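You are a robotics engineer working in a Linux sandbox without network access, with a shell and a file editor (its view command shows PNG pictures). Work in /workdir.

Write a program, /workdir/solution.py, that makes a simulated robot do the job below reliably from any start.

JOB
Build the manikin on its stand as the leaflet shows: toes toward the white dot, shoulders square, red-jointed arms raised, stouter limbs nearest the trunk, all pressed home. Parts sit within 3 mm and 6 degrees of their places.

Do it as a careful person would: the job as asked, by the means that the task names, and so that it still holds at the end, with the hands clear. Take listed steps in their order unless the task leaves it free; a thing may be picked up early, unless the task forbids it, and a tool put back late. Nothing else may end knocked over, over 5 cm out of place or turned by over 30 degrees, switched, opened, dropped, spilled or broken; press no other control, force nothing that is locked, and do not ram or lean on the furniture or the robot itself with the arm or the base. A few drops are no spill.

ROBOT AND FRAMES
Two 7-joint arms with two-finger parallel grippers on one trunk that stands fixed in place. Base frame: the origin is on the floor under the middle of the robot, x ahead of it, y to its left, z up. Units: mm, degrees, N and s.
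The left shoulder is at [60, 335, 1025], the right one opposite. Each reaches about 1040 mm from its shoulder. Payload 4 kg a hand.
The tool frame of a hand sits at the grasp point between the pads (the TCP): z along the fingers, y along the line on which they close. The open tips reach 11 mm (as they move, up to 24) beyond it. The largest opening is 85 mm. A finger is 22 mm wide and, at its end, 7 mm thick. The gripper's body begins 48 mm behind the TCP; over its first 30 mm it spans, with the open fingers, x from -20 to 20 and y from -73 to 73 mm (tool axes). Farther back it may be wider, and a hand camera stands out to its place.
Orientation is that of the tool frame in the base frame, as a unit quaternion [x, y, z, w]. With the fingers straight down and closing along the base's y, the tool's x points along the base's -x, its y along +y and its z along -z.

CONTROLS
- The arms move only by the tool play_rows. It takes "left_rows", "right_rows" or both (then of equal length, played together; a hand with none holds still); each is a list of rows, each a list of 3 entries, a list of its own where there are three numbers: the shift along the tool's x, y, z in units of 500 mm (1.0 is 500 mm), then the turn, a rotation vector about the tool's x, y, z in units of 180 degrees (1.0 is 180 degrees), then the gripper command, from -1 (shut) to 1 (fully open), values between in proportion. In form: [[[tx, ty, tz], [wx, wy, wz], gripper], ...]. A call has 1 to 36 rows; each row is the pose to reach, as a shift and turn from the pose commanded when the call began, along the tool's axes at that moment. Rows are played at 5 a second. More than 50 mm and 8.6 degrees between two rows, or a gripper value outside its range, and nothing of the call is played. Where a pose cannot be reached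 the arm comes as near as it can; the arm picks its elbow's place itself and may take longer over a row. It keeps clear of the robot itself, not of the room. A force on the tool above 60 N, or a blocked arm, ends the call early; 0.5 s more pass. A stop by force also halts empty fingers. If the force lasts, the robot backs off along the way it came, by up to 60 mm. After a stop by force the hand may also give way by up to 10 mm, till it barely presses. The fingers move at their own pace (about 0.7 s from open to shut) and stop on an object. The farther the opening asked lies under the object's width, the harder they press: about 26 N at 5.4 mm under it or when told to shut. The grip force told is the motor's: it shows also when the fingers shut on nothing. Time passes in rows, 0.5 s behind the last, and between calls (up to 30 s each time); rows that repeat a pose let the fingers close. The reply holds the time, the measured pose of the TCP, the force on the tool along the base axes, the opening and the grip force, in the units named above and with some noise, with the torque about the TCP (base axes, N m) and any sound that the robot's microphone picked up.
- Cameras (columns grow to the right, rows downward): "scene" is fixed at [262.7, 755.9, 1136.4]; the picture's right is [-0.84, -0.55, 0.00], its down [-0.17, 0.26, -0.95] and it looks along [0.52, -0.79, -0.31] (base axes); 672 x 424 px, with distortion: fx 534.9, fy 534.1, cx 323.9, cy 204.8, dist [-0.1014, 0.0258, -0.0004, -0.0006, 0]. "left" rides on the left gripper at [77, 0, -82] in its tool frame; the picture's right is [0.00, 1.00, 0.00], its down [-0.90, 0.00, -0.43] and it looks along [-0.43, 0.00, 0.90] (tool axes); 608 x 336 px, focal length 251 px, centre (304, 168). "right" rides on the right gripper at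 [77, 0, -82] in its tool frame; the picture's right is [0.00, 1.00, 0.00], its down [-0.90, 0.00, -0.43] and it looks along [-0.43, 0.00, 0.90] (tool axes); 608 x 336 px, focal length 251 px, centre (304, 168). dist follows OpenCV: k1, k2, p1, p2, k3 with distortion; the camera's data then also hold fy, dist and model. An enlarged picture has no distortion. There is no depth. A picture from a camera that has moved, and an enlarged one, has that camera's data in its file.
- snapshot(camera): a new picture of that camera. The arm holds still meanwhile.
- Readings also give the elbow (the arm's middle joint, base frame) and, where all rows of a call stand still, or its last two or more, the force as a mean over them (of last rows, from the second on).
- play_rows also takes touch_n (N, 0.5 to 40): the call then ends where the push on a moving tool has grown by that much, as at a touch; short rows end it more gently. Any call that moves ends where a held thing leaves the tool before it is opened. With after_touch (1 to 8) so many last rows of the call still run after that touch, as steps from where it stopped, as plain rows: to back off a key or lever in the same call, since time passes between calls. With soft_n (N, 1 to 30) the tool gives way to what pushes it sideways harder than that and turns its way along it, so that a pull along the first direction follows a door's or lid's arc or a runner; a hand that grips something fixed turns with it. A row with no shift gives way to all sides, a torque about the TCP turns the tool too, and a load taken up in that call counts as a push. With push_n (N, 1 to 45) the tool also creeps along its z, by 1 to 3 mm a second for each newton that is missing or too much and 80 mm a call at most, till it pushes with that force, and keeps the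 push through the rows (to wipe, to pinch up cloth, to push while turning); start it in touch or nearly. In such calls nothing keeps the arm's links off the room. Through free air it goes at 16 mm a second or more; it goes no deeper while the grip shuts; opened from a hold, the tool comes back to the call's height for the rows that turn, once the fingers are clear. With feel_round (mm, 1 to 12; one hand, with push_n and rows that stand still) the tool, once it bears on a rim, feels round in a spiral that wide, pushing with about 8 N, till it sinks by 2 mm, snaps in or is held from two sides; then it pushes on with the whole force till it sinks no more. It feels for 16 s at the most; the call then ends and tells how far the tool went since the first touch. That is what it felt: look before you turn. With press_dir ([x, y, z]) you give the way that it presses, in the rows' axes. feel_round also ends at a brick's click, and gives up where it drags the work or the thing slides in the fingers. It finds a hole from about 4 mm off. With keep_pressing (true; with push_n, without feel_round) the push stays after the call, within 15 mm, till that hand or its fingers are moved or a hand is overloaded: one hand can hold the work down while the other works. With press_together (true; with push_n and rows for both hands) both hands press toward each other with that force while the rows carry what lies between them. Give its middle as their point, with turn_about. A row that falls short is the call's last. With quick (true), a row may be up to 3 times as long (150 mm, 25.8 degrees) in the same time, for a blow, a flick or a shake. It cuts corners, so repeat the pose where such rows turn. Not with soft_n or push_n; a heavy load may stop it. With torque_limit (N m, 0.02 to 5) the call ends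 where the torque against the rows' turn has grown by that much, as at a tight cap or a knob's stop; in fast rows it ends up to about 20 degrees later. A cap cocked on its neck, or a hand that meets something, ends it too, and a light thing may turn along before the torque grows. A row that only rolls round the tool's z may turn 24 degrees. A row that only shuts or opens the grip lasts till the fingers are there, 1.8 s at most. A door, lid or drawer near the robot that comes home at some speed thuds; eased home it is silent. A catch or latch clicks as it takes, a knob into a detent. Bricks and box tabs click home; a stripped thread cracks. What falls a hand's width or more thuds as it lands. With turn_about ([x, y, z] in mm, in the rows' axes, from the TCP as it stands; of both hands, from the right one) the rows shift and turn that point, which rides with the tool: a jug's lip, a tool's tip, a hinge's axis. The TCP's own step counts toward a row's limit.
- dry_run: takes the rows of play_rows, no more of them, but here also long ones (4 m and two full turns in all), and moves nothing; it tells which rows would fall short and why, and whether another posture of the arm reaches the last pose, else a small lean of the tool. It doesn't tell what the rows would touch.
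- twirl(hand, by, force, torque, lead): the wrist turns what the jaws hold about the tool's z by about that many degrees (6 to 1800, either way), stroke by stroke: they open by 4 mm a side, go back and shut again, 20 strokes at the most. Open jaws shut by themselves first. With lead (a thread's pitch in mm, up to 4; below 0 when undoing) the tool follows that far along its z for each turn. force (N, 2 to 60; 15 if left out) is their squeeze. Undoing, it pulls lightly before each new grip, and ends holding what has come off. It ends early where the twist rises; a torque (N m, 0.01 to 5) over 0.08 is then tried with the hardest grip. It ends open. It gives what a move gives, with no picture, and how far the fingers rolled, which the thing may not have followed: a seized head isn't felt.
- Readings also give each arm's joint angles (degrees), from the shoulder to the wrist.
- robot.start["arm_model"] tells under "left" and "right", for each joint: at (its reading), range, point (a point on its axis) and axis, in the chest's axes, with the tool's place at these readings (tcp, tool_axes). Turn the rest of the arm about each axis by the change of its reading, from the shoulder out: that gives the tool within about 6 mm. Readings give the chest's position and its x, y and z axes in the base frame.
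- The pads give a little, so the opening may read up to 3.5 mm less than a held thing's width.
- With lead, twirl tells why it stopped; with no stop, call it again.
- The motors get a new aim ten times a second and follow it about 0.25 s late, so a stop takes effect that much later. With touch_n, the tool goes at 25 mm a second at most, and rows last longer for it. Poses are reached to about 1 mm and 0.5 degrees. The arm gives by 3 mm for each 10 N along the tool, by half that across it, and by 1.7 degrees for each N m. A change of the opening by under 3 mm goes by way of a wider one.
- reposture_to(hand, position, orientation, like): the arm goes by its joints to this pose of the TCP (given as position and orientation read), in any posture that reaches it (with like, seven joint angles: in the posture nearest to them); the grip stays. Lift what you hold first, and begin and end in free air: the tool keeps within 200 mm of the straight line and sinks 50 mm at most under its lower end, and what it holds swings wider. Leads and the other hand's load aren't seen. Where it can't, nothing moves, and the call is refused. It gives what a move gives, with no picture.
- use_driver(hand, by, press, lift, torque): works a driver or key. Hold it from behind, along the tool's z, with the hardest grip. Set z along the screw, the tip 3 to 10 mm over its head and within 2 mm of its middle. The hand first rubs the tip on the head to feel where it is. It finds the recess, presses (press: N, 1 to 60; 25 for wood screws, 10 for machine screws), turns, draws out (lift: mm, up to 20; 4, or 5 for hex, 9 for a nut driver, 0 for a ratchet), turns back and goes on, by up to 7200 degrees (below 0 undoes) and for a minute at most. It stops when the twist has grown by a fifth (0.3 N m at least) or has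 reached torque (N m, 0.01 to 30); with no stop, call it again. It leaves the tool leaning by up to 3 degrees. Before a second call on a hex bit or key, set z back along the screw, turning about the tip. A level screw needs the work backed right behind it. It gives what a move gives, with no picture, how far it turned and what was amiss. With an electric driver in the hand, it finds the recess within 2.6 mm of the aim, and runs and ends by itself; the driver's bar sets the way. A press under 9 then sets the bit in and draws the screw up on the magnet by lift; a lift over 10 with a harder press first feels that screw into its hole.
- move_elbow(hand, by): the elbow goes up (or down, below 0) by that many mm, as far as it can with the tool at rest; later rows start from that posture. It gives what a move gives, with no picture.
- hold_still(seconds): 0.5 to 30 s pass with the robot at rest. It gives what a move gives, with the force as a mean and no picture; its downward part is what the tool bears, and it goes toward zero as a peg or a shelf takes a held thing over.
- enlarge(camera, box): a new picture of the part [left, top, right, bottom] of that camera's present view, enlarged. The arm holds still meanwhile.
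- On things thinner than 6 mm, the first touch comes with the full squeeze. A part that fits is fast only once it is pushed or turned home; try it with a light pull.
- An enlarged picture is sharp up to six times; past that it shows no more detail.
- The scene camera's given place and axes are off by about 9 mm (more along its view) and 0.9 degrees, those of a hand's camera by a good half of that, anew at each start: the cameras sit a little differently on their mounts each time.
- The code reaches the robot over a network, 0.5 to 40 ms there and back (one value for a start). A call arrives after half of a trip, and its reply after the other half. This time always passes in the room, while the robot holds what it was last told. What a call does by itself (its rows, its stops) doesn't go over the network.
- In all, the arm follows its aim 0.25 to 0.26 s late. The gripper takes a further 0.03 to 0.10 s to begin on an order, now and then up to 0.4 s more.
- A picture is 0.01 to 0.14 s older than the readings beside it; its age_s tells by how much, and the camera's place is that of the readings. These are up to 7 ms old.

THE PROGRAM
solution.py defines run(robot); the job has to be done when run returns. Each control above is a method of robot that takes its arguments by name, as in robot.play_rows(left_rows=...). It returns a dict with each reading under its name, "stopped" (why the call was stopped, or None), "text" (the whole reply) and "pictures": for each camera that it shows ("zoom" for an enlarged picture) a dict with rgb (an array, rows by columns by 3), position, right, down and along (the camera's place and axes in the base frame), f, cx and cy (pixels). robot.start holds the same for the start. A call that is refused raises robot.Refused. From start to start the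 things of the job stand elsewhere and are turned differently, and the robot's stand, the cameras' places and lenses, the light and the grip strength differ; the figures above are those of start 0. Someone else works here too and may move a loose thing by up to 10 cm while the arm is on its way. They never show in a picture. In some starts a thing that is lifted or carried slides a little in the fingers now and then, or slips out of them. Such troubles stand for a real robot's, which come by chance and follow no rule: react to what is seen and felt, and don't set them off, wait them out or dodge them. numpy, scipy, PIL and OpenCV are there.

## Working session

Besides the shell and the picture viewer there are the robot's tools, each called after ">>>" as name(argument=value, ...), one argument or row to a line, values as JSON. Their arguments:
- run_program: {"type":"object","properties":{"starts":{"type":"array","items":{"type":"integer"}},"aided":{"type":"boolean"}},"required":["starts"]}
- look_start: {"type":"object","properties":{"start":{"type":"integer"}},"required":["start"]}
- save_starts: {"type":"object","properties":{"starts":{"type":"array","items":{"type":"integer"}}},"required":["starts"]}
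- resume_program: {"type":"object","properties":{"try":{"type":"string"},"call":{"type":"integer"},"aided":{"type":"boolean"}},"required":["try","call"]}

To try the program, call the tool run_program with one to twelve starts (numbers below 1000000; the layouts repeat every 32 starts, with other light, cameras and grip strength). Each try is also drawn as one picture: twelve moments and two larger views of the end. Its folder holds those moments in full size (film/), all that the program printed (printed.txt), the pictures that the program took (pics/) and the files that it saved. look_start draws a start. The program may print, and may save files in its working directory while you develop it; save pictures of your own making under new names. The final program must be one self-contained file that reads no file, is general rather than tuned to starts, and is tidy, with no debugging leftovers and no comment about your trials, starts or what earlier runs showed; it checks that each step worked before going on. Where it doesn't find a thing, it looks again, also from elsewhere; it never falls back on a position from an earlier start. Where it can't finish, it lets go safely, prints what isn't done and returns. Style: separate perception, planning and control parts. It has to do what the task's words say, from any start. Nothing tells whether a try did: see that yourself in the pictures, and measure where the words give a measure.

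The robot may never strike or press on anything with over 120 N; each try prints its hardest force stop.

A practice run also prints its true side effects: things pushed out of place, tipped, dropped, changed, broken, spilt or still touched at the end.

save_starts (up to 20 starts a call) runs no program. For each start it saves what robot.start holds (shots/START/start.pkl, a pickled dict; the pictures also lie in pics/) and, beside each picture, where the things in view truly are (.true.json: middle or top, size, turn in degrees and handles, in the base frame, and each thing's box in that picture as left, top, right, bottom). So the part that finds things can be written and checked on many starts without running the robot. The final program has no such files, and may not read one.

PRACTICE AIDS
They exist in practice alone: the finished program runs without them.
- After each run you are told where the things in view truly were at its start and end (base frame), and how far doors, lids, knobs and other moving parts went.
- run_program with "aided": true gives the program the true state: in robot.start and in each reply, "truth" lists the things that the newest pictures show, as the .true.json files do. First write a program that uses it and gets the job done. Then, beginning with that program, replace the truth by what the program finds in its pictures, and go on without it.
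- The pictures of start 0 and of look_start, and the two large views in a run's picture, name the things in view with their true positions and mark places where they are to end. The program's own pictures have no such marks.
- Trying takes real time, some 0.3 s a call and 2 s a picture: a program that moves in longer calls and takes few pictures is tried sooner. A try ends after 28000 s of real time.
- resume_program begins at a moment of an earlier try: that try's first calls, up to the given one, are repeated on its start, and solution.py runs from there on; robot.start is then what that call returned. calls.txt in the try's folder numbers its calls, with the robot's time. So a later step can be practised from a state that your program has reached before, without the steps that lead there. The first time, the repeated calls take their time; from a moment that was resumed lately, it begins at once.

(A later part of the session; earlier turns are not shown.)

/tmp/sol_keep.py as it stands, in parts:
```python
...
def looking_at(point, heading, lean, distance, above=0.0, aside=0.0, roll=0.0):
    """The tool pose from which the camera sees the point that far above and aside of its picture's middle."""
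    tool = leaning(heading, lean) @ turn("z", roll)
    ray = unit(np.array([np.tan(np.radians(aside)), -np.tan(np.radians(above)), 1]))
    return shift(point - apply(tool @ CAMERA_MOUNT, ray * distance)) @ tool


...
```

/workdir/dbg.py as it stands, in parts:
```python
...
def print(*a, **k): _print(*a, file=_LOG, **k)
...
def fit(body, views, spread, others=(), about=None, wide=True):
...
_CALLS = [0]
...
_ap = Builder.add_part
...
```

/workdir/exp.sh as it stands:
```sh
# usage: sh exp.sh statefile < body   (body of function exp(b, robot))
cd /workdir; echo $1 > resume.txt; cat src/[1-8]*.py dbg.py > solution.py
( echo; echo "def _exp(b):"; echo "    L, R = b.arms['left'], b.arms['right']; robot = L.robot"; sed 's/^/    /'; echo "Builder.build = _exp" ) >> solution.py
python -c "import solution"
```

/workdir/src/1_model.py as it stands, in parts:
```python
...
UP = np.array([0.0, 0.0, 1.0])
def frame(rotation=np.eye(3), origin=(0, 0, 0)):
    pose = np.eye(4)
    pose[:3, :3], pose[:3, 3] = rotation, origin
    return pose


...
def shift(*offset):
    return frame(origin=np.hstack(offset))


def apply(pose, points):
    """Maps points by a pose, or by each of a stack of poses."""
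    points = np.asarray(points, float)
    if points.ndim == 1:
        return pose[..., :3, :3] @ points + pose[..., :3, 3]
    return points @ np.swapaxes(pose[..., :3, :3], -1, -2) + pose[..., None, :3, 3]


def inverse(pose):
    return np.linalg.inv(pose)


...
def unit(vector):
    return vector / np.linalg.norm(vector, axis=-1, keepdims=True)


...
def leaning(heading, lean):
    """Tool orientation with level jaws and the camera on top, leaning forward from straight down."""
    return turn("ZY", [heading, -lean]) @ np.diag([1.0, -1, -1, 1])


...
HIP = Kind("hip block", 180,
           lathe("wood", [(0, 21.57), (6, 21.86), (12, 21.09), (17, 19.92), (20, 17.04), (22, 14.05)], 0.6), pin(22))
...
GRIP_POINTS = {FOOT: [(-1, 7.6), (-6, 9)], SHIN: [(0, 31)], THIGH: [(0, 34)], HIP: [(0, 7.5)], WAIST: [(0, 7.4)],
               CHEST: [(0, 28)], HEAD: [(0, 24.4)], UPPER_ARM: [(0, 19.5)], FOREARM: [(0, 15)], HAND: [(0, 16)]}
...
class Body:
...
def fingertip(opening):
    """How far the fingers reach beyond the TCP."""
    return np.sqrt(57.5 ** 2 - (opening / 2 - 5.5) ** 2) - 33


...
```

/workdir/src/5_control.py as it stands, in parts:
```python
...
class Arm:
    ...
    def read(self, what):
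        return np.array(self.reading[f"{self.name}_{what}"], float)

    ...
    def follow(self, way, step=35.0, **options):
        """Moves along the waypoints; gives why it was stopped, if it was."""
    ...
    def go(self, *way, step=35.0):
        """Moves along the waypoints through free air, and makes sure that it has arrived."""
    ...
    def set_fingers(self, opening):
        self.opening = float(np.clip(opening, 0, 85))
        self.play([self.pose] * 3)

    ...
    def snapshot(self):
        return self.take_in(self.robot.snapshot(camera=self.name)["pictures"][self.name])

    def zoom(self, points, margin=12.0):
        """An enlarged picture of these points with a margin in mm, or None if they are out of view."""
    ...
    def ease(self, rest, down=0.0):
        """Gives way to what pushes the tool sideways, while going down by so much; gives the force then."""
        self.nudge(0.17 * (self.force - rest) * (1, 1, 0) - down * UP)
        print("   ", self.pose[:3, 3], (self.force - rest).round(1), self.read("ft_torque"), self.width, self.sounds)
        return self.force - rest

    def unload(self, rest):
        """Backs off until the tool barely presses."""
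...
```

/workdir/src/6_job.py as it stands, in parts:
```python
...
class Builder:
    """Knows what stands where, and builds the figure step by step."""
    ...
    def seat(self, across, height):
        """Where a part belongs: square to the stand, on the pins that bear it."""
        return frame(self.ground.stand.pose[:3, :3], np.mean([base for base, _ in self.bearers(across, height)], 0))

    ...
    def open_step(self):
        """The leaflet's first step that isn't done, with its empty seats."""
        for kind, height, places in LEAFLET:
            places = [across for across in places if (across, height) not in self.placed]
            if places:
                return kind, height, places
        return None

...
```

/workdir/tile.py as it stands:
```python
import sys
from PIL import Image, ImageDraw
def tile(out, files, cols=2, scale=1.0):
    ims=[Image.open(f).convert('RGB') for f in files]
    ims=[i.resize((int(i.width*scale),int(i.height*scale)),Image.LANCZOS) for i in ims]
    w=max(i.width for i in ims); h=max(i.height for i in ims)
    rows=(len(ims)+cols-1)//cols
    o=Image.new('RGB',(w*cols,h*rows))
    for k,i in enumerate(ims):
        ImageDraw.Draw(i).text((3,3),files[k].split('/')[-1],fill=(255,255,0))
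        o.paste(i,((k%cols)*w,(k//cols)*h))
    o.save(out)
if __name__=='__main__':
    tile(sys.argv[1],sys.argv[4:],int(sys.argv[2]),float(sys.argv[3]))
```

>>> resume_program(
  try="017_start3",
  call=186,
)

```text
start 3: the program ran to its end; ended at 385 s after 65 calls; force stops 0; side effects: mk thigh0 is still touched; mk thigh1 is still touched; mk hips is still touched; picture: runs/022_start3/film.png
truly, at the start (base frame, mm): manikin stand middle [738.0, -55.0, 753.0], turned -90.0 degrees; manikin hip block middle [760.0, 276.0, 764.0], turned -75.0 degrees; manikin foot middle [689.0, 205.0, 759.0], turned -75.0 degrees; manikin shin middle [783.0, 189.0, 775.0], turned -75.0 degrees; manikin thigh middle [737.0, 363.0, 779.0], turned -75.0 degrees; manikin foot middle [648.0, -203.0, 759.0], turned -82.0 degrees; manikin shin middle [736.0, -200.0, 775.0], turned -82.0 degrees; manikin thigh middle [762.0, -378.0, 779.0], turned -82.0 degrees; manikin waist ball middle [670.0, 304.0, 760.0], turned -75.0 degrees; manikin chest middle [749.0, -289.0, 772.0], turned -82.0 degrees; manikin head middle [677.0, -351.0, 767.0], turned -82.0 degrees; manikin upper arm middle [708.0, 158.0, 771.0], turned -75.0 degrees; manikin forearm middle [657.0, 352.0, 768.0], turned -75.0 degrees; manikin hand middle [683.0, 255.0, 762.0], turned -75.0 degrees; manikin upper arm middle [670.0, -301.0, 771.0], turned -82.0 degrees; manikin forearm middle [684.0, -400.0, 768.0], turned -82.0 degrees
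truly, at the end (base frame, mm): manikin stand middle [739.0, -55.0, 753.0], turned -90.0 degrees; manikin hip block middle [744.0, -54.0, 876.0], turned -90.0 degrees; manikin foot middle [737.0, -42.0, 769.0], turned -91.0 degrees; manikin shin middle [744.0, -42.0, 797.0], turned -139.0 degrees; manikin thigh middle [744.0, -42.0, 846.0], turned -155.0 degrees; manikin foot middle [737.0, -67.0, 769.0], turned -89.0 degrees; manikin shin middle [744.0, -67.0, 797.0], turned -72.0 degrees; manikin thigh middle [744.0, -66.0, 846.0], turned -61.0 degrees; manikin waist ball middle [671.0, 304.0, 760.0], turned -75.0 degrees; manikin chest middle [749.0, -290.0, 772.0], turned -82.0 degrees; manikin head middle [677.0, -351.0, 767.0], turned -82.0 degrees; manikin upper arm middle [709.0, 159.0, 771.0], turned -75.0 degrees; manikin forearm middle [658.0, 352.0, 768.0], turned -75.0 degrees; manikin hand middle [683.0, 255.0, 762.0], turned -75.0 degrees; manikin upper arm middle [670.0, -301.0, 771.0], turned -82.0 degrees; manikin forearm middle [684.0, -400.0, 768.0], turned -81.0 degrees
```

```bash
cd /workdir && cut -c1-170 runs/022_start3/log.txt
```

```text
PLAN hip block left at [759. 275. 760.] az 14 -0 lean 45 w 43.7 cost 1.2 1.5
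  fit1 pick hip block [ 0.09  0.19  0.05 -0.    0.    0.17] [0.95] at [759.55 275.38 748.89] tilt 0.0
  fit2 pick hip block [ 0.19  0.12  0.1  -0.    0.    0.2 ] [0.94] at [759.74 275.5  749.  ] tilt 0.0
  fingers left 0 40.6 33.0 [ 0.2  -0.07  0.13] [ -12.   63.  -42.   96.  120.   50. -118.] 307.0
  fit3 see_bearers thigh [-0.35 -0.55 -0.04  0.    0.04 -0.  ] [0.92] at [743.67 -42.69 815.05] tilt 0.3
  fit4 see_bearers thigh [-0.27 -0.57 -0.02 -0.03 -0.04  0.  ] [0.93] at [743.49 -67.91 815.12] tilt 0.5
  fit5 sh hip block [-0.97 -0.23 -0.36 -0.29 -3.76  0.15] [0.89 0.86] at [717.13 -54.   881.15] tilt 4.3
  fit6 sh hip block [-0.58 -0.05 -0.23  0.05 -0.05  1.07] [0.71 1.  ] at [717.52 -54.24 881.25] tilt 0.6
  fit7 see_bearers thigh [ 0.04  0.34 -0.16 -0.    0.04 -0.  ] [0.99 0.98] at [743.7  -42.35 814.89] tilt 0.4
  fit8 see_bearers thigh [ 0.05  0.4  -0.1  -0.03 -0.04 -0.  ] [0.97 0.95] at [743.56 -67.52 815.02] tilt 0.5
seat [735.52 -54.72 890.78]
    [735.35 -54.53 891.45] [-0.2  0.2  4. ] [ 0.09 -0.01  0.02] 40.6 
    [735.55 -54.63 891.45] [-0.4  0.4  5.3] [0.16 0.01 0.  ] 40.6 
    [735.35 -54.33 891.35] [-0.3  0.5  7.1] [ 0.11 -0.01  0.01] 40.6 
    [735.45 -54.93 891.35] [-0.4  0.6  8. ] [ 0.18 -0.05  0.01] 40.6 
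    [735.65 -54.43 891.15] [0.4 0.5 8.4] [ 0.14 -0.12 -0.01] 40.6 
    [735.85 -54.83 890.85] [-0.4  0.2 10.2] [ 0.17 -0.1   0.  ] 40.6 
    [735.85 -55.13 890.75] [-0.6  0.9 11.9] [ 0.1  -0.12  0.02] 40.6 
    [736.15 -55.23 890.65] [-0.7  1.  12.6] [ 0.12 -0.11 -0.02] 40.6 
    [735.95 -55.03 890.55] [-0.6  0.5 14.6] [ 0.   -0.15  0.02] 40.6 
    [735.85 -55.03 890.55] [-0.1  0.7 15.9] [ 0.01 -0.14  0.03] 40.6 
    [736.45 -55.23 890.05] [-0.7  0.8 16.9] [-0.04 -0.17  0.  ] 40.6 
    [735.55 -55.13 888.45] [ 0.4  0.1 16.7] [-0.01 -0.13  0.01] 40.6 
    [735.65 -55.33 886.85] [ 0.2 -0.1 17.5] [-0.04 -0.13  0.01] 40.6 
    [736.35 -55.03 885.15] [-0.3  0.4 17.3] [ 0.01 -0.19 -0.02] 40.6 
    [735.85 -54.93 884.75] [ 0.1 -0.2 17.3] [ 0.01 -0.15 -0.02] 40.6 
    [736.15 -55.03 884.35] [-0.2  0.4 19.4] [ 0.03 -0.16  0.01] 40.6 
hold
[-0.22  0.28 19.21] 
y 1 [736.35 -55.43 884.05] [-0.4   0.87 18.56] [-0.05 -0.19  0.  ] 
y 1 [736.65 -56.33 883.85] [-0.28  0.41 18.85] [-0.18 -0.13 -0.02] 
y 1 [736.35 -56.93 883.75] [-0.95  0.47 18.72] [-0.18 -0.14 -0.02] 
y -1 [736.15 -56.13 883.85] [-0.61  1.05 18.43] [-0.1  -0.18 -0.01] 
y -1 [736.25 -55.63 883.55] [-0.46  0.83 18.48] [ 0.15 -0.15  0.  ] 
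y -1 [736.05 -54.83 883.35] [-0.28  0.46 18.17] [ 0.22 -0.16 -0.02] 
y -1 [736.25 -54.13 883.15] [-1.19  1.53 19.01] [ 0.42 -0.12  0.02] 
y -1 [736.55 -53.53 883.55] [-0.75  1.58 19.09] [ 0.44 -0.1   0.02] 
y -1 [736.25 -52.23 883.65] [-0.8   1.94 18.86] [ 0.52 -0.13  0.02] 
y 1 [736.45 -53.23 883.45] [-0.46  1.05 17.57] [ 0.4  -0.15 -0.02] 
y 1 [736.25 -54.03 883.35] [-0.04  0.86 17.45] [ 0.31 -0.18  0.01] 
y 1 [736.35 -55.03 883.15] [-0.23  0.43 17.86] [ 0.03 -0.17  0.02] 
x 1 [735.95 -55.43 883.05] [-0.76  0.83 18.22] [ 0.06 -0.09  0.01] 
x 1 [734.95 -55.13 882.95] [-0.86  1.17 17.8 ] [ 0.11 -0.08  0.07] 
x 1 [734.45 -55.03 882.75] [-0.49 -0.07 17.35] [ 0.05 -0.07  0.05] 
x -1 [734.85 -55.23 882.85] [ 0.57  0.46 17.53] [ 0.07 -0.09 -0.01] 
x -1 [735.65 -55.23 882.95] [ 0.21  0.67 17.61] [ 0.07 -0.24  0.02] 
x -1 [736.55 -55.23 883.05] [-0.26  0.34 17.15] [ 0.07 -0.19 -0.02] 
x -1 [737.15 -55.23 883.25] [-0.17  0.99 18.  ] [ 0.17 -0.23 -0.01] 
x -1 [737.65 -55.33 883.35] [-0.56  0.91 18.01] [ 0.11 -0.21  0.02] 
x -1 [737.55 -54.83 883.55] [-0.16  0.21 17.68] [ 0.15 -0.18 -0.01] 
x 1 [737.45 -55.03 883.35] [-0.46  0.82 17.47] [ 0.16 -0.13 -0.04] 
x 1 [735.95 -54.73 883.25] [-0.98  0.96 17.93] [ 0.19 -0.06  0.02] 
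x 1 [735.75 -55.13 883.05] [-1.1   1.05 18.02] [ 0.09 -0.04  0.01] 
    [735.75 -54.63 883.05] [ 0.1  0.2 12.9] [ 0.   -0.12  0.02] 40.6 
    [734.75 -54.53 882.95] [ 1.5 -0.4  7.5] [-0.02 -0.14  0.  ] 40.6 
    [735.05 -54.63 883.05] [ 0.8 -0.4  4. ] [-0.05 -0.05 -0.03] 40.6 
    [734.55 -54.33 883.15] [ 1.4 -0.8  2.9] [-0.1  -0.09 -0.01] 40.6 
    [735.15 -54.13 883.15] [ 0.5 -1.1  1.7] [-0.08 -0.02  0.02] 40.6 
REAL 191 CPU 6
```

```bash
cd /workdir && cat > /tmp/e1.txt <<'E'
GRIP_POINTS[HIP] = [(0, 12)]
def sh(self, arm, views):
    kind, pose = arm.held.kind, arm.pose @ arm.held.pose
    jaws, axis = arm.pose[:3, 1], pose[:3, 2]
    axes = np.column_stack([unit(np.cross(jaws, axis)), jaws, np.cross(unit(np.cross(jaws, axis)), jaws)])
    about = frame(axes, apply(pose, (0, *GRIP_POINTS[kind][0])))
    found = fit(Body(kind, pose), views, [1, 0.6, 1, 0.3, 0.2, 2], self.figure + self.hands, about)
    arm.held = Body(kind, inverse(arm.pose) @ found.body.pose)
Builder.see_held = sh
def save(n, rgb): cv2.imwrite(f'{n}.png', np.asarray(rgb).clip(0, 255).astype(np.uint8)[..., ::-1])
def ph(arm, seat):
    z = arm.force; arm.sounds = ''
    arm.follow([shift(-0.5 * UP) @ seat], step=1.5, touch_n=4)
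    for _ in range(14):
        if arm.ease(z, 1.5)[2] > 4: break
    arm.unload(z)
    arm.set_fingers(52); arm.held = None
    arm.go(*[arm.pose @ shift(0, 0, -k) for k in (3, 8, 16, 30, 45)])
    c = frame(b.ground.stand.pose[:3, :3], b.seat(0, 103)[:3, 3])
    back = arm.pose
    def look(n):
        arm.go(looking_at(c[:3, 3], 0, 70, 170, 28))
        v = arm.zoom(apply(c, [(-22, 0, 0), (22, 0, 0)]), 6); save(n, v._pic['rgb'])
        arm.go(back)
    try: look('a')
    except Setback as e: print(e); arm.go(back)
    print('CALLS', _CALLS[0])
    def press(x, opening, F):
        arm.set_fingers(opening)
        tool = frame(back[:3, :3], apply(c, (x, 0, 22))) @ shift(9.5, 0, -fingertip(7) + 1)
        arm.go(shift(15 * UP) @ tool, shift(4 * UP) @ tool)
        print('press', x)
        z = arm.force
        for _ in range(24):
            f = arm.ease(z, 4)
            if f[2] > F or arm.sounds: break
        arm.unload(z); arm.go(shift(15 * UP) @ tool)
    for x, o, F in ((0, 7, 45), (10, 0, 25), (-10, 0, 25)):
        press(x, o, F)
        if arm.sounds: break
    arm.go(back)
    try: look('b')
    except Setback as e: print(e); arm.go(back)
    R.go(shift(640, -250, 1000) @ leaning(0, 50))
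    arm.go(shift(690, -20, 960) @ leaning(0, 62))
    save('l0', arm.snapshot()._pic['rgb'])
    for i, (u, v) in enumerate([(150, 0), (300, 0), (150, 90), (300, 90)]):
        save(f'l{i+1}', robot.enlarge(camera='left', box=[u, v, u + 170, v + 94])['pictures']['zoom']['rgb'])
    raise SystemError
globals()['press_home'] = ph
try: _ap(b, *b.open_step())
except SystemError: pass
E
sh exp.sh /workdir/runs/017_start3/state0186.pkl < /tmp/e1.txt
```

```text
(no output)
```

>>> resume_program(
  try="017_start3",
  call=186,
)

```text
start 3: the program ran to its end; ended at 445 s after 106 calls; force stops 0; side effects: none; picture: runs/023_start3/film.png
truly, at the start (base frame, mm): manikin stand middle [738.0, -55.0, 753.0], turned -90.0 degrees; manikin hip block middle [760.0, 276.0, 764.0], turned -75.0 degrees; manikin foot middle [689.0, 205.0, 759.0], turned -75.0 degrees; manikin shin middle [783.0, 189.0, 775.0], turned -75.0 degrees; manikin thigh middle [737.0, 363.0, 779.0], turned -75.0 degrees; manikin foot middle [648.0, -203.0, 759.0], turned -82.0 degrees; manikin shin middle [736.0, -200.0, 775.0], turned -82.0 degrees; manikin thigh middle [762.0, -378.0, 779.0], turned -82.0 degrees; manikin waist ball middle [670.0, 304.0, 760.0], turned -75.0 degrees; manikin chest middle [749.0, -289.0, 772.0], turned -82.0 degrees; manikin head middle [677.0, -351.0, 767.0], turned -82.0 degrees; manikin upper arm middle [708.0, 158.0, 771.0], turned -75.0 degrees; manikin forearm middle [657.0, 352.0, 768.0], turned -75.0 degrees; manikin hand middle [683.0, 255.0, 762.0], turned -75.0 degrees; manikin upper arm middle [670.0, -301.0, 771.0], turned -82.0 degrees; manikin forearm middle [684.0, -400.0, 768.0], turned -82.0 degrees
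truly, at the end (base frame, mm): manikin stand middle [739.0, -55.0, 753.0], turned -90.0 degrees; manikin hip block middle [745.0, -55.0, 876.0], turned -90.0 degrees; manikin foot middle [738.0, -43.0, 769.0], turned -91.0 degrees; manikin shin middle [745.0, -43.0, 797.0], turned -139.0 degrees; manikin thigh middle [745.0, -43.0, 846.0], turned -155.0 degrees; manikin foot middle [738.0, -68.0, 769.0], turned -89.0 degrees; manikin shin middle [745.0, -68.0, 797.0], turned -72.0 degrees; manikin thigh middle [745.0, -68.0, 846.0], turned -61.0 degrees; manikin waist ball middle [670.0, 304.0, 760.0], turned -75.0 degrees; manikin chest middle [749.0, -290.0, 772.0], turned -82.0 degrees; manikin head middle [677.0, -351.0, 767.0], turned -82.0 degrees; manikin upper arm middle [709.0, 158.0, 771.0], turned -75.0 degrees; manikin forearm middle [657.0, 352.0, 768.0], turned -75.0 degrees; manikin hand middle [683.0, 255.0, 762.0], turned -75.0 degrees; manikin upper arm middle [670.0, -301.0, 771.0], turned -82.0 degrees; manikin forearm middle [684.0, -400.0, 768.0], turned -81.0 degrees
```

```bash
cd /workdir && cut -c1-170 runs/023_start3/log.txt; ls runs/023_start3
```

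```text
PLAN hip block left at [759. 275. 760.] az 14 -0 lean 45 w 43.7 cost 1.2 1.5
  fit1 pick hip block [ 0.09  0.21  0.05 -0.    0.    0.2 ] [0.94] at [759.55 275.4  748.89] tilt 0.0
  fit2 pick hip block [ 0.19  0.13  0.11 -0.    0.    0.21] [0.92] at [759.75 275.53 749.  ] tilt 0.0
  fingers left 0 40.6 33.0 [ 0.17 -0.07  0.31] [ -12.   64.  -42.   96.  120.   50. -117.] 307.1
  fit3 see_bearers thigh [-0.31 -0.4  -0.01  0.    0.05 -0.  ] [0.94] at [743.71 -42.54 815.08] tilt 0.3
  fit4 see_bearers thigh [-0.24 -0.47 -0.01 -0.03 -0.04  0.  ] [0.91] at [743.53 -67.81 815.13] tilt 0.5
  fit5 sh hip block [-0.24 -0.21 -0.03 -0.01 -0.12  1.05] [0.82 1.  ] at [717.91 -54.36 881.56] tilt 0.1
  fit6 see_bearers thigh [ 0.07  0.12 -0.03  0.    0.02  0.  ] [0.99 0.97] at [743.77 -42.42 815.04] tilt 0.4
  fit7 see_bearers thigh [ 0.1   0.24 -0.02 -0.02 -0.03 -0.  ] [0.97 0.95] at [743.64 -67.58 815.11] tilt 0.5
    [736.18 -54.97 891.28] [-0.8 -0.4  2.9] [-0.03  0.02  0.02] 40.6 
    [736.38 -55.07 891.28] [-0.4  0.2  3.7] [-0.07  0.03 -0.03] 40.6 
    [736.68 -55.57 891.38] [-0.6  0.4  5.6] [-0.03  0.   -0.01] 40.6 
    [736.28 -55.67 891.48] [-0.4  0.2  3. ] [-0.02 -0.03 -0.01] 40.6 
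    [736.28 -55.57 891.48] [-0.2  0.2  2.9] [ 0.03 -0.01 -0.02] 40.6 
    [736.18 -55.57 891.48] [-0.1 -0.1  1.5] [ 0.03 -0.03 -0.04] 40.6 
  fingers left 52 53.0 0.0 [-0.07  0.11  0.16] [ 18.  62. -50.  70.  97.  59. -92.] 333.2
CALLS 216
  fingers left 7 6.6 0.0 [-0.17  0.15 -0.05] [ 16.  60. -57.  75.  99.  65. -93.] 340.3
press 0
    [733.45 -54.43 907.81] [-0.  -0.5  1.9] [ 0.01 -0.02  0.01] 6.6 
    [733.85 -54.63 907.71] [-0.3  0.2  6.1] [ 0.03 -0.04 -0.01] 6.6 
    [734.05 -54.43 907.51] [-0.5  0.8 10. ] [ 0.04 -0.08  0.  ] 6.6 
    [734.65 -54.73 907.51] [-1.1  1.  13.9] [ 0.08 -0.1   0.03] 6.6 
    [734.65 -54.53 907.41] [-1.3  0.9 18. ] [ 0.09 -0.15  0.01] 6.6 
    [734.95 -54.73 907.31] [-1.5  1.3 22. ] [ 0.11 -0.17 -0.01] 6.6 
    [735.05 -54.63 907.21] [-1.3  1.2 25.8] [ 0.14 -0.28  0.04] 6.6 
    [735.25 -54.53 907.21] [-1.8  1.5 29.6] [ 0.11 -0.28  0.02] 6.6 
    [735.85 -54.53 906.91] [-1.8  0.8 33.4] [ 0.15 -0.34  0.02] 6.6 
    [736.05 -54.73 906.81] [-2.1  1.2 37. ] [ 0.09 -0.38  0.05] 6.6 
   >> left 358.8 nudge stopped in row 5 (left hand): the arm was blocked (hand on something outside); the commanded pose is now the measured one ['stops so far: 1', 'stop
    [736.95 -55.43 907.11] [-1.8  0.9 40.8] [0.04 0.02 0.04] 6.6 
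   >> left 360.3 nudge None ['stops so far: 1']
    [737.05 -55.13 907.01] [-0.7  0.2  6.4] [ 0.07 -0.06  0.  ] 6.6 
   >> left 361.8 nudge None ['stops so far: 1']
    [737.15 -55.23 906.81] [-1.   0.6 10.4] [ 0.09 -0.07  0.03] 6.6 
   >> left 363.3 nudge None ['stops so far: 1']
    [737.35 -55.13 906.71] [-1.3  0.1 14.2] [ 0.12 -0.12 -0.03] 6.6 
   >> left 364.9 nudge None ['stops so far: 1']
    [737.85 -54.93 906.71] [-1.5  0.1 17.9] [ 0.14 -0.15  0.01] 6.6 
   >> left 366.4 nudge None ['stops so far: 1']
    [738.35 -55.13 906.41] [-1.3  1.  21.9] [ 0.15 -0.26  0.  ] 6.6 
   >> left 367.9 nudge None ['stops so far: 1']
    [738.05 -55.13 906.31] [-1.1  0.6 24.4] [ 0.18 -0.31  0.04] 6.6 
   >> left 369.4 nudge None ['stops so far: 1']
    [738.55 -55.13 906.21] [-1.5  1.4 28.1] [ 0.2  -0.3   0.02] 6.6 
   >> left 370.9 nudge None ['stops so far: 1']
    [738.15 -55.13 906.11] [-1.   1.1 32.3] [ 0.19 -0.36  0.04] 6.6 
   >> left 372.4 nudge None ['stops so far: 1']
    [739.05 -55.23 905.91] [-1.3  1.4 35.8] [ 0.21 -0.4  -0.03] 6.6 
   >> left 374.4 nudge stopped in row 5 (left hand): the arm was blocked (hand on something outside); the commanded pose is now the measured one ['stops so far: 2', 'stop
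    [739.95 -56.03 906.31] [-1.3  2.  39.5] [0.03 0.   0.04] 6.6 
   >> left 376.0 nudge None ['stops so far: 2']
    [739.75 -55.83 906.21] [-1.2 -0.2  6.8] [ 0.08 -0.05 -0.01] 6.6 
   >> left 377.5 nudge None ['stops so far: 2']
    [740.25 -55.83 906.11] [-1.5  0.1 10.4] [ 0.1  -0.11  0.  ] 6.6 
   >> left 379.0 nudge None ['stops so far: 2']
    [740.75 -56.13 905.91] [-1.4  0.3 14.4] [ 0.1  -0.15 -0.01] 6.8 
   >> left 380.7 nudge None ['stops so far: 2']
    [739.85 -55.83 906.31] [-1.2  0.   9.2] [ 0.08 -0.06  0.02] 6.8 
   >> left 382.4 nudge None ['stops so far: 2']
    [738.35 -55.53 906.41] [-0.6 -1.   4.7] [ 0.05 -0.03  0.02] 6.2 
   >> left 383.7 nudge None ['stops so far: 2']
    [738.15 -55.23 906.51] [-0.7 -0.8  2.8] [-0.01 -0.05 -0.01] 6.2 
   >> left 384.8 nudge None ['stops so far: 2']
    [738.15 -55.23 906.51] [-0.4 -1.1  2.9] [ 0.06 -0.02  0.  ] 6.2 
   >> left 385.9 nudge None ['stops so far: 2']
    [737.95 -55.33 906.51] [ 0.2 -0.5  1. ] [ 0.01 -0.03  0.  ] 6.2 
   >> left 387.1 follow None ['stops so far: 2']
   >> left 388.4 set_fingers None ['stops so far: 2']
  fingers left 0 0.0 26.5 [ 0.11  0.1  -0.22] [ 16.  62. -56.  70.  98.  63. -88.] 388.4
   >> left 389.7 follow None ['stops so far: 2']
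press 10
   >> left 391.2 nudge None ['stops so far: 2']
    [734.15 -64.93 907.51] [-0.4  0.   1.4] [0.01 0.01 0.01] 0.0 
   >> left 392.8 nudge None ['stops so far: 2']
    [734.75 -65.23 907.51] [-0.7  0.3  6. ] [ 0.01 -0.02  0.01] 0.0 
   >> left 394.3 nudge None ['stops so far: 2']
    [735.25 -65.33 907.41] [-1.4  0.2 10. ] [ 0.05 -0.07  0.03] 0.0 
   >> left 395.8 nudge None ['stops so far: 2']
    [734.85 -65.43 907.31] [-1.5  0.8 14.2] [ 0.02 -0.09  0.03] 0.0 
   >> left 397.3 nudge None ['stops so far: 2']
    [735.45 -65.33 907.21] [-1.5  0.6 18. ] [ 0.05 -0.12  0.04] 0.0 
   >> left 398.8 nudge None ['stops so far: 2']
    [735.65 -65.43 907.11] [-1.6  0.9 21.1] [ 0.02 -0.17  0.05] 0.0 
   >> left 400.3 nudge None ['stops so far: 2']
    [735.25 -65.43 907.01] [-1.8  1.  24.9] [ 0.01 -0.2   0.03] 0.0 
   >> left 401.8 nudge None ['stops so far: 2']
    [735.55 -65.83 906.91] [-1.7  1.6 28.9] [ 0.07 -0.25 -0.01] 0.0 
   >> left 403.5 nudge None ['stops so far: 2']
    [734.55 -65.43 907.01] [-1.1  0.8 23.9] [ 0.05 -0.21  0.  ] 0.0 
   >> left 405.3 nudge None ['stops so far: 2']
    [734.05 -65.33 907.11] [-0.8 -0.1 19.2] [ 0.   -0.16  0.03] 0.0 
   >> left 407.0 nudge None ['stops so far: 2']
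    [733.45 -65.43 907.11] [-0.7  0.2 15.1] [-0.02 -0.15  0.01] 0.0 
   >> left 408.7 nudge None ['stops so far: 2']
    [733.35 -65.33 907.21] [ 0.1 -0.4  9.9] [ 0.   -0.08  0.  ] 0.0 
   >> left 410.4 nudge None ['stops so far: 2']
    [732.35 -64.83 907.51] [ 0.4 -0.9  5.1] [-0.02 -0.07  0.01] 0.0 
   >> left 411.7 nudge None ['stops so far: 2']
    [732.05 -64.73 907.61] [ 0.3 -0.5  2.4] [ 0.01 -0.06 -0.03] 0.0 
   >> left 412.8 follow None ['stops so far: 2']
   >> left 413.9 set_fingers None ['stops so far: 2']
  fingers left 0 0.0 27.0 [-0.14  0.13 -0.03] [ 18.  62. -55.  68.  97.  63. -88.] 413.9
   >> left 415.3 follow None ['stops so far: 2']
press -10
   >> left 416.8 nudge None ['stops so far: 2']
    [734.45 -44.33 907.31] [-0.   0.5  1.6] [ 0.01 -0.01 -0.01] 0.0 
   >> left 418.3 nudge None ['stops so far: 2']
    [735.25 -44.63 907.21] [-0.9  0.8  6.6] [-0.01 -0.04  0.01] 0.0 
   >> left 419.8 nudge None ['stops so far: 2']
    [735.25 -44.33 907.11] [-0.8  0.4 10.5] [ 0.01 -0.06 -0.02] 0.0 
   >> left 421.3 nudge None ['stops so far: 2']
    [735.75 -44.53 907.41] [-1.2  1.6 14.1] [-0.01 -0.13  0.01] 0.0 
   >> left 422.9 nudge None ['stops so far: 2']
    [735.95 -44.33 907.31] [-1.4  1.1 18.3] [ 0.02 -0.15  0.06] 0.0 
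   >> left 424.4 nudge None ['stops so far: 2']
    [736.55 -44.33 907.01] [-1.7  1.1 22.1] [ 0.   -0.22  0.01] 0.0 
   >> left 425.9 nudge None ['stops so far: 2']
    [736.05 -44.23 906.91] [-1.6  1.1 26. ] [-0.01 -0.26  0.  ] 0.0 
   >> left 427.6 nudge None ['stops so far: 2']
    [735.75 -44.23 906.81] [-1.5  1.1 21. ] [ 0.  -0.2  0. ] 0.0 
   >> left 429.3 nudge None ['stops so far: 2']
    [734.45 -44.13 907.11] [-0.6 -0.  16.2] [-0.04 -0.12  0.  ] 0.0 
   >> left 431.0 nudge None ['stops so far: 2']
    [734.05 -44.13 907.21] [-0.4 -0.3 11.7] [-0.01 -0.09  0.02] 0.0 
   >> left 432.7 nudge None ['stops so far: 2']
    [733.75 -44.13 907.31] [-0.1 -0.6  7.9] [-0.04 -0.04  0.03] 0.0 
   >> left 434.3 nudge None ['stops so far: 2']
    [733.25 -43.73 907.51] [ 0.6 -0.4  2.9] [-0.04 -0.04  0.01] 0.0 
   >> left 435.4 nudge None ['stops so far: 2']
    [733.25 -43.83 907.51] [ 0.4 -0.1  1.7] [ 0.03 -0.05 -0.05] 0.0 
   >> left 436.5 follow None ['stops so far: 2']
   >> left 437.6 follow None ['stops so far: 2']
   >> left 439.4 follow None ['stops so far: 2']
   >> left 441.2 follow None ['stops so far: 2']
   >> right 443.0 follow None ['stops so far: 2']
   >> left 444.5 follow None ['stops so far: 2']
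REAL 324 CPU 6
a.png
b.png
calls.txt
film
film.png
fit001.jpg
fit001.pkl
fit002.jpg
fit002.pkl
fit003.jpg
fit003.pkl
fit004.jpg
fit004.pkl
fit005.jpg
fit005.pkl
fit006.jpg
fit006.pkl
fit007.jpg
fit007.pkl
l0.png
l1.png
l2.png
l3.png
l4.png
log.txt
pics
printed.txt
solution.py
```

```bash
cd /workdir && r=runs/023_start3; python tile.py v/a.png 2 1.2 $r/a.png $r/b.png $r/l0.png $r/l1.png $r/l2.png $r/l3.png
```

```text
(no output)
```

View /workdir/v/a.png

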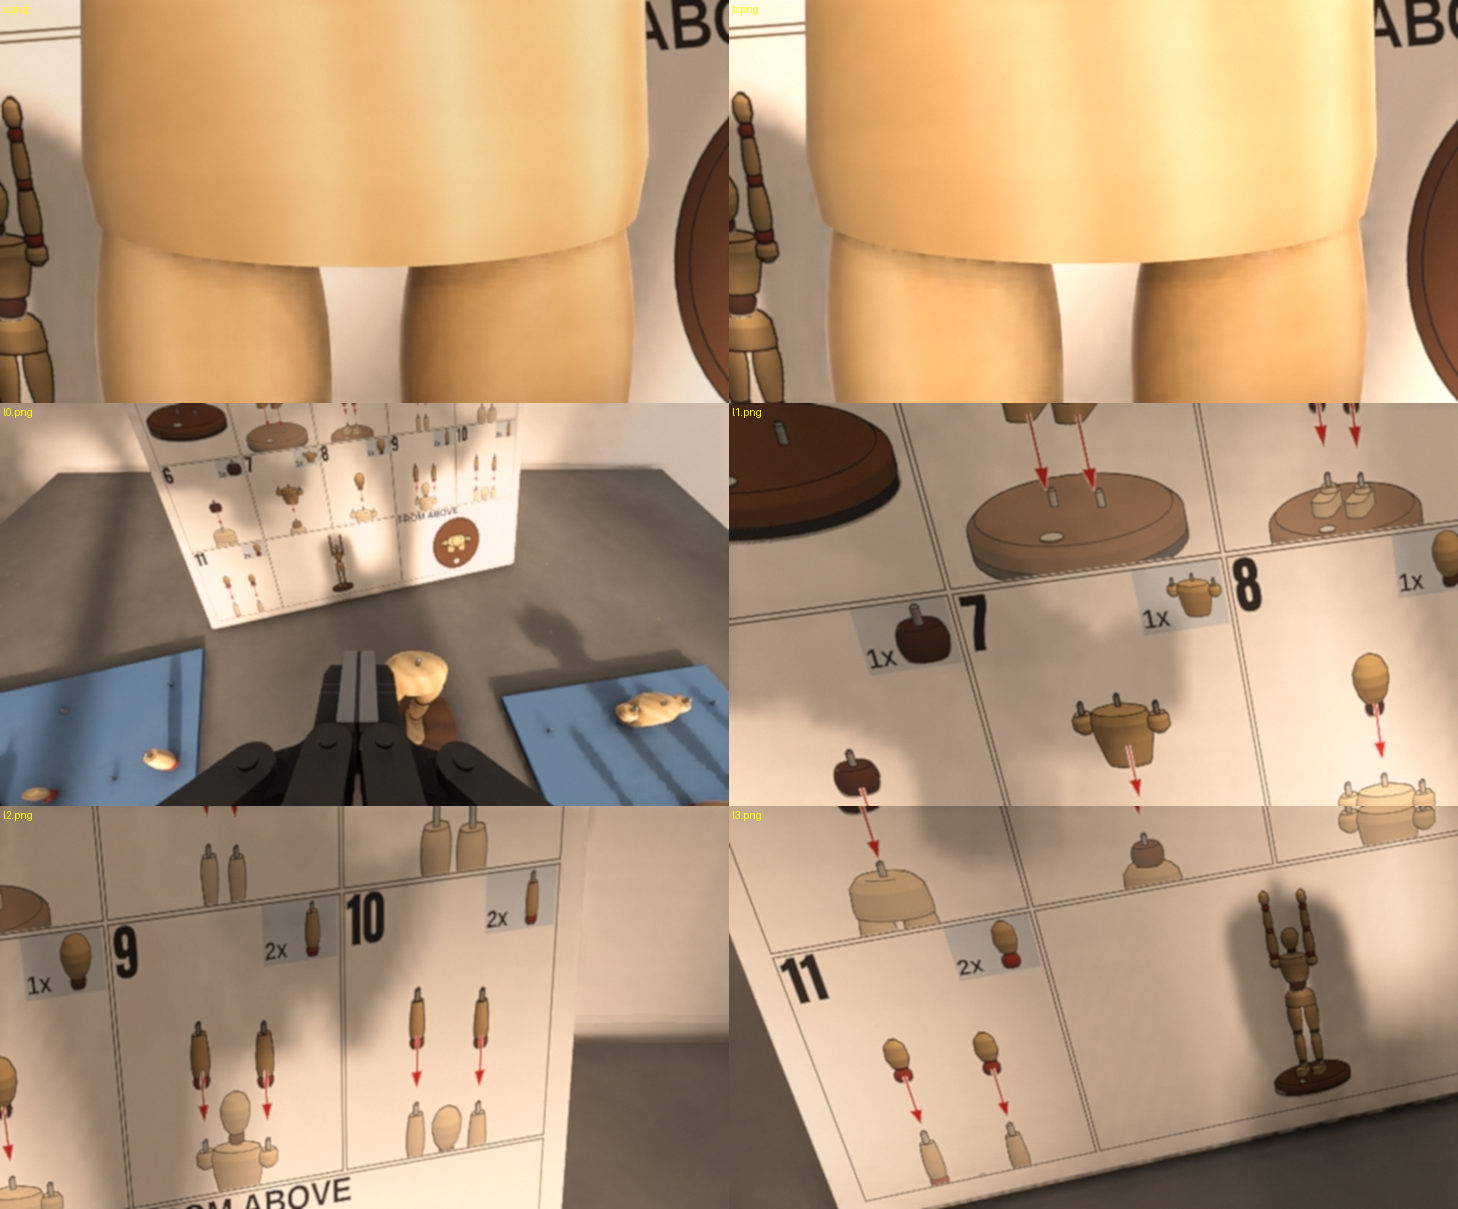

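```bash
cd /workdir && for s in 5 6; do echo "== $s"; awk '/PLAN hip/{p=1} p' runs/017_start$s/log.txt | cut -c1-150 | grep -v '^  id' | awk 'NR<75' | grep -n -E 'fit|>>|seat|SETB|fingers' ; done; for s in 0 1 2 3 4 5 6 7; do echo $s $(grep -c 'heard: snap.\]\|heard: snap.,' runs/017_start$s/log.txt) $(grep -c pop runs/017_start$s/log.txt) $(grep -c 'PLAN hip' runs/017_start$s/log.txt); done
```

```text
== 5
2:  fit42 pick hip block [ 0.67  0.21  0.03 -0.    0.   -0.39] [0.98] at [776.46 267.56 748.29] tilt 0.0
3:  fit43 pick hip block [ 0.05  0.31  0.08 -0.    0.   -0.1 ] [0.93] at [776.51 267.86 748.37] tilt 0.0
4:  fingers left 0 40.8 23.0 [ 0.02 -0.14  0.3 ] [ -22.   68.  -50.   96.  130.   40. -102.] 351.2
5:  fit44 see_bearers thigh [-0.22 -0.04  0.05 -0.04 -0.03  0.  ] [0.94] at [752.92   9.79 814.53] tilt 0.6
6:  fit45 see_bearers thigh [-0.42 -0.64 -0.09 -0.01 -0.01  0.  ] [0.86] at [761.52 -14.13 814.7 ] tilt 0.5
7:  fit46 see_held hip block [ 0.11 -0.09  1.52 -0.01 -0.08  0.35] [0.95] at [732.5  -11.27 882.44] tilt 0.4
8:  fit47 see_bearers thigh [ 0.19  0.65 -0.15 -0.05  0.    0.  ] [1.   0.88] at [753.11  10.42 814.37] tilt 0.5
9:  fit48 see_bearers thigh [ 0.19  0.66 -0.19 -0.01  0.    0.  ] [1.   0.93] at [761.7  -13.47 814.52] tilt 0.5
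10:  seat [750.22  -4.93 884.05] [-0.21 -0.24 16.42]
28:  fit49 see_held hip block [ 0.04 -0.01  1.77 -0.11 -0.11 -0.09] [0.96] at [731.45 -11.56 882.48] tilt 0.8
29:  fit50 see_bearers thigh [ 0.13 -0.01 -0.14 -0.05 -0.    0.  ] [0.99 0.93] at [753.25  10.39 814.24] tilt 0.5
30:  fit51 see_bearers thigh [ 0.15 -0.06 -0.12 -0.    0.    0.  ] [1.   0.93] at [761.86 -13.53 814.4 ] tilt 0.5
31:  seat [750.37  -4.95 882.13] [-0.2   0.19 16.42]
49:  fit52 see_held hip block [ 0.1  -0.07  0.84 -0.33 -0.82 -0.04] [0.97] at [731.32 -10.63 880.16] tilt 1.4
50:  fit53 see_bearers thigh [-0.47  0.99 -0.11 -0.04 -0.02  0.  ] [0.99 0.93] at [752.79  11.36 814.12] tilt 0.4
51:  fit54 see_bearers thigh [-0.09  1.09 -0.12 -0.01  0.    0.  ] [0.99 0.92] at [761.77 -12.45 814.28] tilt 0.5
52:  seat [750.    -3.92 881.06] [ 0.14  0.88 16.4 ]
53:   >> left 440.4 follow stopped in row 14 (left hand): the force on the tool changed by as much as was asked; the commanded pose now lies on the row's
72:SETBACK the hip block does not snap in
73:   >> left 474.6 follow None ['heard: pop, pop, pop, pop, pop, pop, thud, thud']
74:  fit55 find_figure figure [-1.51  7.47 -0.    0.   -0.    1.19] [0.75 0.7 ] at [755.52   5.56 757.13] tilt 0.3
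== 6
2:  fit38 pick hip block [-0.5   0.33  0.   -0.    0.   -0.28] [0.98] at [756.34 284.86 748.83] tilt 0.0
3:  fit39 pick hip block [-0.05  0.23  0.09 -0.    0.    0.05] [0.97] at [756.3  285.08 748.92] tilt 0.0
4:  fingers left 0 40.7 23.8 [-0.25 -0.22  0.24] [ -13.   63.  -41.   98.  123.   49. -120.] 317.8
5:  fit40 see_bearers thigh [ 0.04 -0.15  0.04 -0.03 -0.02  0.  ] [0.87] at [762.1   19.96 815.21] tilt 0.2
6:  fit41 see_bearers thigh [-0.09  0.16  0.05 -0.02 -0.01  0.  ] [0.92] at [756.28  44.95 815.03] tilt 0.4
7:  fit42 see_held hip block [-0.43 -0.29  1.09 -0.2  -0.06  0.12] [0.99] at [732.98  26.83 882.2 ] tilt 0.2
8:  fit43 see_bearers thigh [ 0.07  0.41 -0.13 -0.01 -0.02  0.  ] [1.   0.92] at [762.18  20.36 815.07] tilt 0.2
9:  fit44 see_bearers thigh [-0.01  0.12 -0.02 -0.02 -0.01 -0.  ] [1.   0.92] at [756.27  45.06 815.01] tilt 0.4
10:  seat [751.45  30.37 885.63] [ 0.43  0.09 16.96]
11:   >> left 334.8 follow stopped in row 14 (left hand): the force on the tool changed by as much as was asked; the commanded pose now lies on the row's
29:  fit45 see_held hip block [ 0.13 -0.04  3.4  -0.26 -0.23 -0.14] [0.98] at [733.75  25.09 884.93] tilt 0.4
30:  fit46 see_bearers thigh [ 0.04  0.25 -0.01 -0.01 -0.02 -0.  ] [1.   0.92] at [762.22  20.62 815.06] tilt 0.2
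31:  fit47 see_bearers thigh [-0.08  0.24 -0.   -0.02 -0.03 -0.  ] [0.99 0.96] at [756.2   45.29 815.01] tilt 0.4
32:  seat [751.49  30.63 882.19] [ 0.77 -0.   15.41]
48:  fit48 see_held hip block [-0.01  0.08  1.96  0.19 -0.43 -0.23] [0.9] at [734.62  27.21 882.56] tilt 0.8
49:  fit49 see_bearers thigh [-0.75  0.57 -0.02 -0.   -0.01  0.  ] [0.03 0.09] at [761.48  21.18 815.04] tilt 0.2
50:SETBACK the figure is not where it was
51:   >> right 403.2 follow None ['heard: pop, pop, pop']
52:  fit50 find_figure figure [-0.1  -0.63  0.    0.    0.   -2.45] [0.19 0.23] at [759.5   31.68 757.88] tilt 0.1
53:  fit51 find_figure figure [ 0.04 -0.18 -0.    0.    0.    0.3 ] [0.85 0.85] at [739.21  29.48 757.88] tilt 0.0
54:   >> left 426.8 follow None ['heard: thud']
0 0 0 0
1 2 0 0
2 6 0 1
3 6 0 1
4 6 0 1
5 6 1 1
6 6 1 1
7 6 0 1
```

```bash
cd /workdir && ls runs/014_start3/*.pkl | grep state; cat > /tmp/e3.txt <<'E'
L.opening = 0; R.opening = 20
L.sounds = R.sounds = ''
L.snapshot()
z = np.zeros(3)
for i in range(4):
    L.ease(z, 1.5)
    if L.sounds: break
L.unload(z)
L.set_fingers(50)
L.go(shift(9 * UP) @ L.pose, step=3)
L.set_fingers(0)
L.sounds = ''
for i in range(8):
    f = L.ease(z, -1.2)
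    if f[2] < -3.5: break
E
python - <<'E'
import re
s=open('/workdir/dbg.py').read()
print('ok')
E
sh exp.sh /workdir/runs/017_start3/state0186.pkl < /tmp/e3.txt
```

```text
runs/014_start3/state0044.pkl
runs/014_start3/state0068.pkl
runs/014_start3/state0099.pkl
runs/014_start3/state0122.pkl
runs/014_start3/state0146.pkl
runs/014_start3/state0171.pkl
runs/014_start3/state0192.pkl
ok
```

>>> resume_program(
  try="014_start3",
  call=218,
)

```text
start 3: the program ran to its end; ended at 366 s after 22 calls; force stops 0; side effects: mk hips is still touched; picture: runs/024_start3/film.png
truly, at the start (base frame, mm): manikin stand middle [738.0, -55.0, 753.0], turned -90.0 degrees; manikin hip block middle [760.0, 276.0, 764.0], turned -75.0 degrees; manikin foot middle [689.0, 205.0, 759.0], turned -75.0 degrees; manikin shin middle [783.0, 189.0, 775.0], turned -75.0 degrees; manikin thigh middle [737.0, 363.0, 779.0], turned -75.0 degrees; manikin foot middle [648.0, -203.0, 759.0], turned -82.0 degrees; manikin shin middle [736.0, -200.0, 775.0], turned -82.0 degrees; manikin thigh middle [762.0, -378.0, 779.0], turned -82.0 degrees; manikin waist ball middle [670.0, 304.0, 760.0], turned -75.0 degrees; manikin chest middle [749.0, -289.0, 772.0], turned -82.0 degrees; manikin head middle [677.0, -351.0, 767.0], turned -82.0 degrees; manikin upper arm middle [708.0, 158.0, 771.0], turned -75.0 degrees; manikin forearm middle [657.0, 352.0, 768.0], turned -75.0 degrees; manikin hand middle [683.0, 255.0, 762.0], turned -75.0 degrees; manikin upper arm middle [670.0, -301.0, 771.0], turned -82.0 degrees; manikin forearm middle [684.0, -400.0, 768.0], turned -82.0 degrees
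truly, at the end (base frame, mm): manikin stand middle [738.0, -55.0, 753.0], turned -90.0 degrees; manikin hip block middle [744.0, -55.0, 886.0], turned -90.0 degrees; manikin foot middle [737.0, -42.0, 769.0], turned -89.0 degrees; manikin shin middle [744.0, -42.0, 797.0], turned -136.0 degrees; manikin thigh middle [744.0, -42.0, 846.0], turned -155.0 degrees; manikin foot middle [737.0, -68.0, 769.0], turned -87.0 degrees; manikin shin middle [744.0, -67.0, 797.0], turned -72.0 degrees; manikin thigh middle [744.0, -67.0, 846.0], turned -61.0 degrees; manikin waist ball middle [670.0, 303.0, 760.0], turned -75.0 degrees; manikin chest middle [749.0, -290.0, 772.0], turned -82.0 degrees; manikin head middle [677.0, -351.0, 767.0], turned -82.0 degrees; manikin upper arm middle [708.0, 158.0, 771.0], turned -75.0 degrees; manikin forearm middle [657.0, 352.0, 768.0], turned -75.0 degrees; manikin hand middle [683.0, 255.0, 762.0], turned -75.0 degrees; manikin upper arm middle [670.0, -301.0, 771.0], turned -82.0 degrees; manikin forearm middle [685.0, -400.0, 768.0], turned -82.0 degrees
```

```bash
cd /workdir && cut -c1-170 runs/024_start3/log.txt
```

```text
    [735.54 -55.56 884.25] [-0.5  0.3 14.4] [ 0.01 -0.1  -0.02] 40.6 
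    [735.74 -55.66 884.25] [-0.4  0.2 15.1] [ 0.04 -0.16 -0.02] 40.6 
    [736.24 -55.86 884.15] [-1.   0.8 17.5] [ 0.03 -0.16  0.01] 40.6 
    [736.04 -55.66 884.15] [-0.6  0.6 18.1] [ 0.02 -0.17 -0.02] 40.6 
    [735.74 -55.66 884.15] [-0.1 -0.1 13.2] [ 0.02 -0.17  0.01] 40.6 
    [735.04 -54.96 884.25] [ 0.4 -1.   8.7] [-0.07 -0.16 -0.01] 40.6 
    [734.84 -54.86 884.35] [ 0.4 -0.7  3.9] [-0.08 -0.02 -0.03] 40.6 
    [734.64 -54.46 884.45] [ 0.8 -0.5  2.7] [-0.05 -0.02 -0.01] 40.6 
    [734.64 -54.66 884.45] [ 0.3 -0.8  2.6] [-0.06 -0.06  0.  ] 40.6 
    [734.24 -55.16 884.35] [0.4 0.1 1.4] [ 0.   -0.01  0.03] 40.6 
  fingers left 50 49.6 0.0 [ 0.1  -0.03  0.06] [ 19.  63. -48.  70.  98.  59. -95.] 353.5
  fingers left 0 40.7 32.2 [-0.1   0.09  0.2 ] [ 19.  62. -48.  70.  97.  60. -94.] 356.8
    [734.84 -54.66 894.15] [-0.1  0.2  0.1] [-0.03  0.01 -0.02] 40.7 
    [734.74 -54.66 895.45] [-0.1 -0.3 -0.4] [-0.01  0.02  0.01] 40.7 
    [734.34 -54.56 897.25] [ 0.2 -0.1 -0.4] [-0.02  0.03 -0.01] 40.7 
    [734.74 -54.56 898.25] [-0.1 -0.1 -0.2] [-0.03 -0.01  0.  ] 40.7 
    [734.54 -54.66 899.35] [-0.2 -0.1  0.2] [ 0.02 -0.01 -0.01] 40.7 
    [734.64 -54.76 900.25] [-0.1 -0.1 -0.4] [0.01 0.   0.01] 40.7 
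    [733.84 -55.46 901.45] [ 0.1  0.2 -0.2] [-0.02 -0.01  0.01] 40.7 
    [733.94 -55.06 903.35] [-0.1 -0.2  0.3] [ 0.   -0.04 -0.03] 40.7 
REAL 37 CPU 1
```

```bash
cd /workdir && python tile.py v/a.png 1 1.0 runs/017_start0/fit004.jpg runs/017_start1/fit016.jpg runs/017_start7/fit008.jpg runs/023_start3/fit005.jpg; grep -h -E 'fit4 |fit5 ' runs/017_start0/log.txt; grep -h 'fit16 \|fit17 ' runs/017_start1/log.txt;  grep -h 'fit7 \|fit8 ' runs/017_start7/log.txt
```

```text
  fit4 see_held foot [-0.38  0.54  0.05 -0.1   2.85  0.06] [0.91 0.  ] at [741.17 -36.61 770.79] tilt 2.9
  fit5 see_held foot [-0.97  0.81 -2.69  0.38  4.59 -0.78] [0.86 0.04] at [741.81 -37.21 768.1 ] tilt 4.6
  fit16 see_held shin [ 0.57 -0.02 -0.36 -1.06 -0.24 -0.  ] [0.45 0.94] at [734.91 -74.68 781.94] tilt 1.4
  fit17 see_held shin [ 0.57 -0.07 -0.29 -1.4  -0.24 -0.  ] [0.49 0.95] at [734.84 -74.46 782.02] tilt 1.7
  fit7 pick foot [-0.17 -0.    0.   -0.    0.    0.28] [1.] at [ 683.96 -190.89  748.7 ] tilt 0.0
  fit8 pick foot [ 0.39 -0.49 -0.    0.    0.    0.71] [0.22] at [ 684.36 -191.29  748.7 ] tilt 0.0
```

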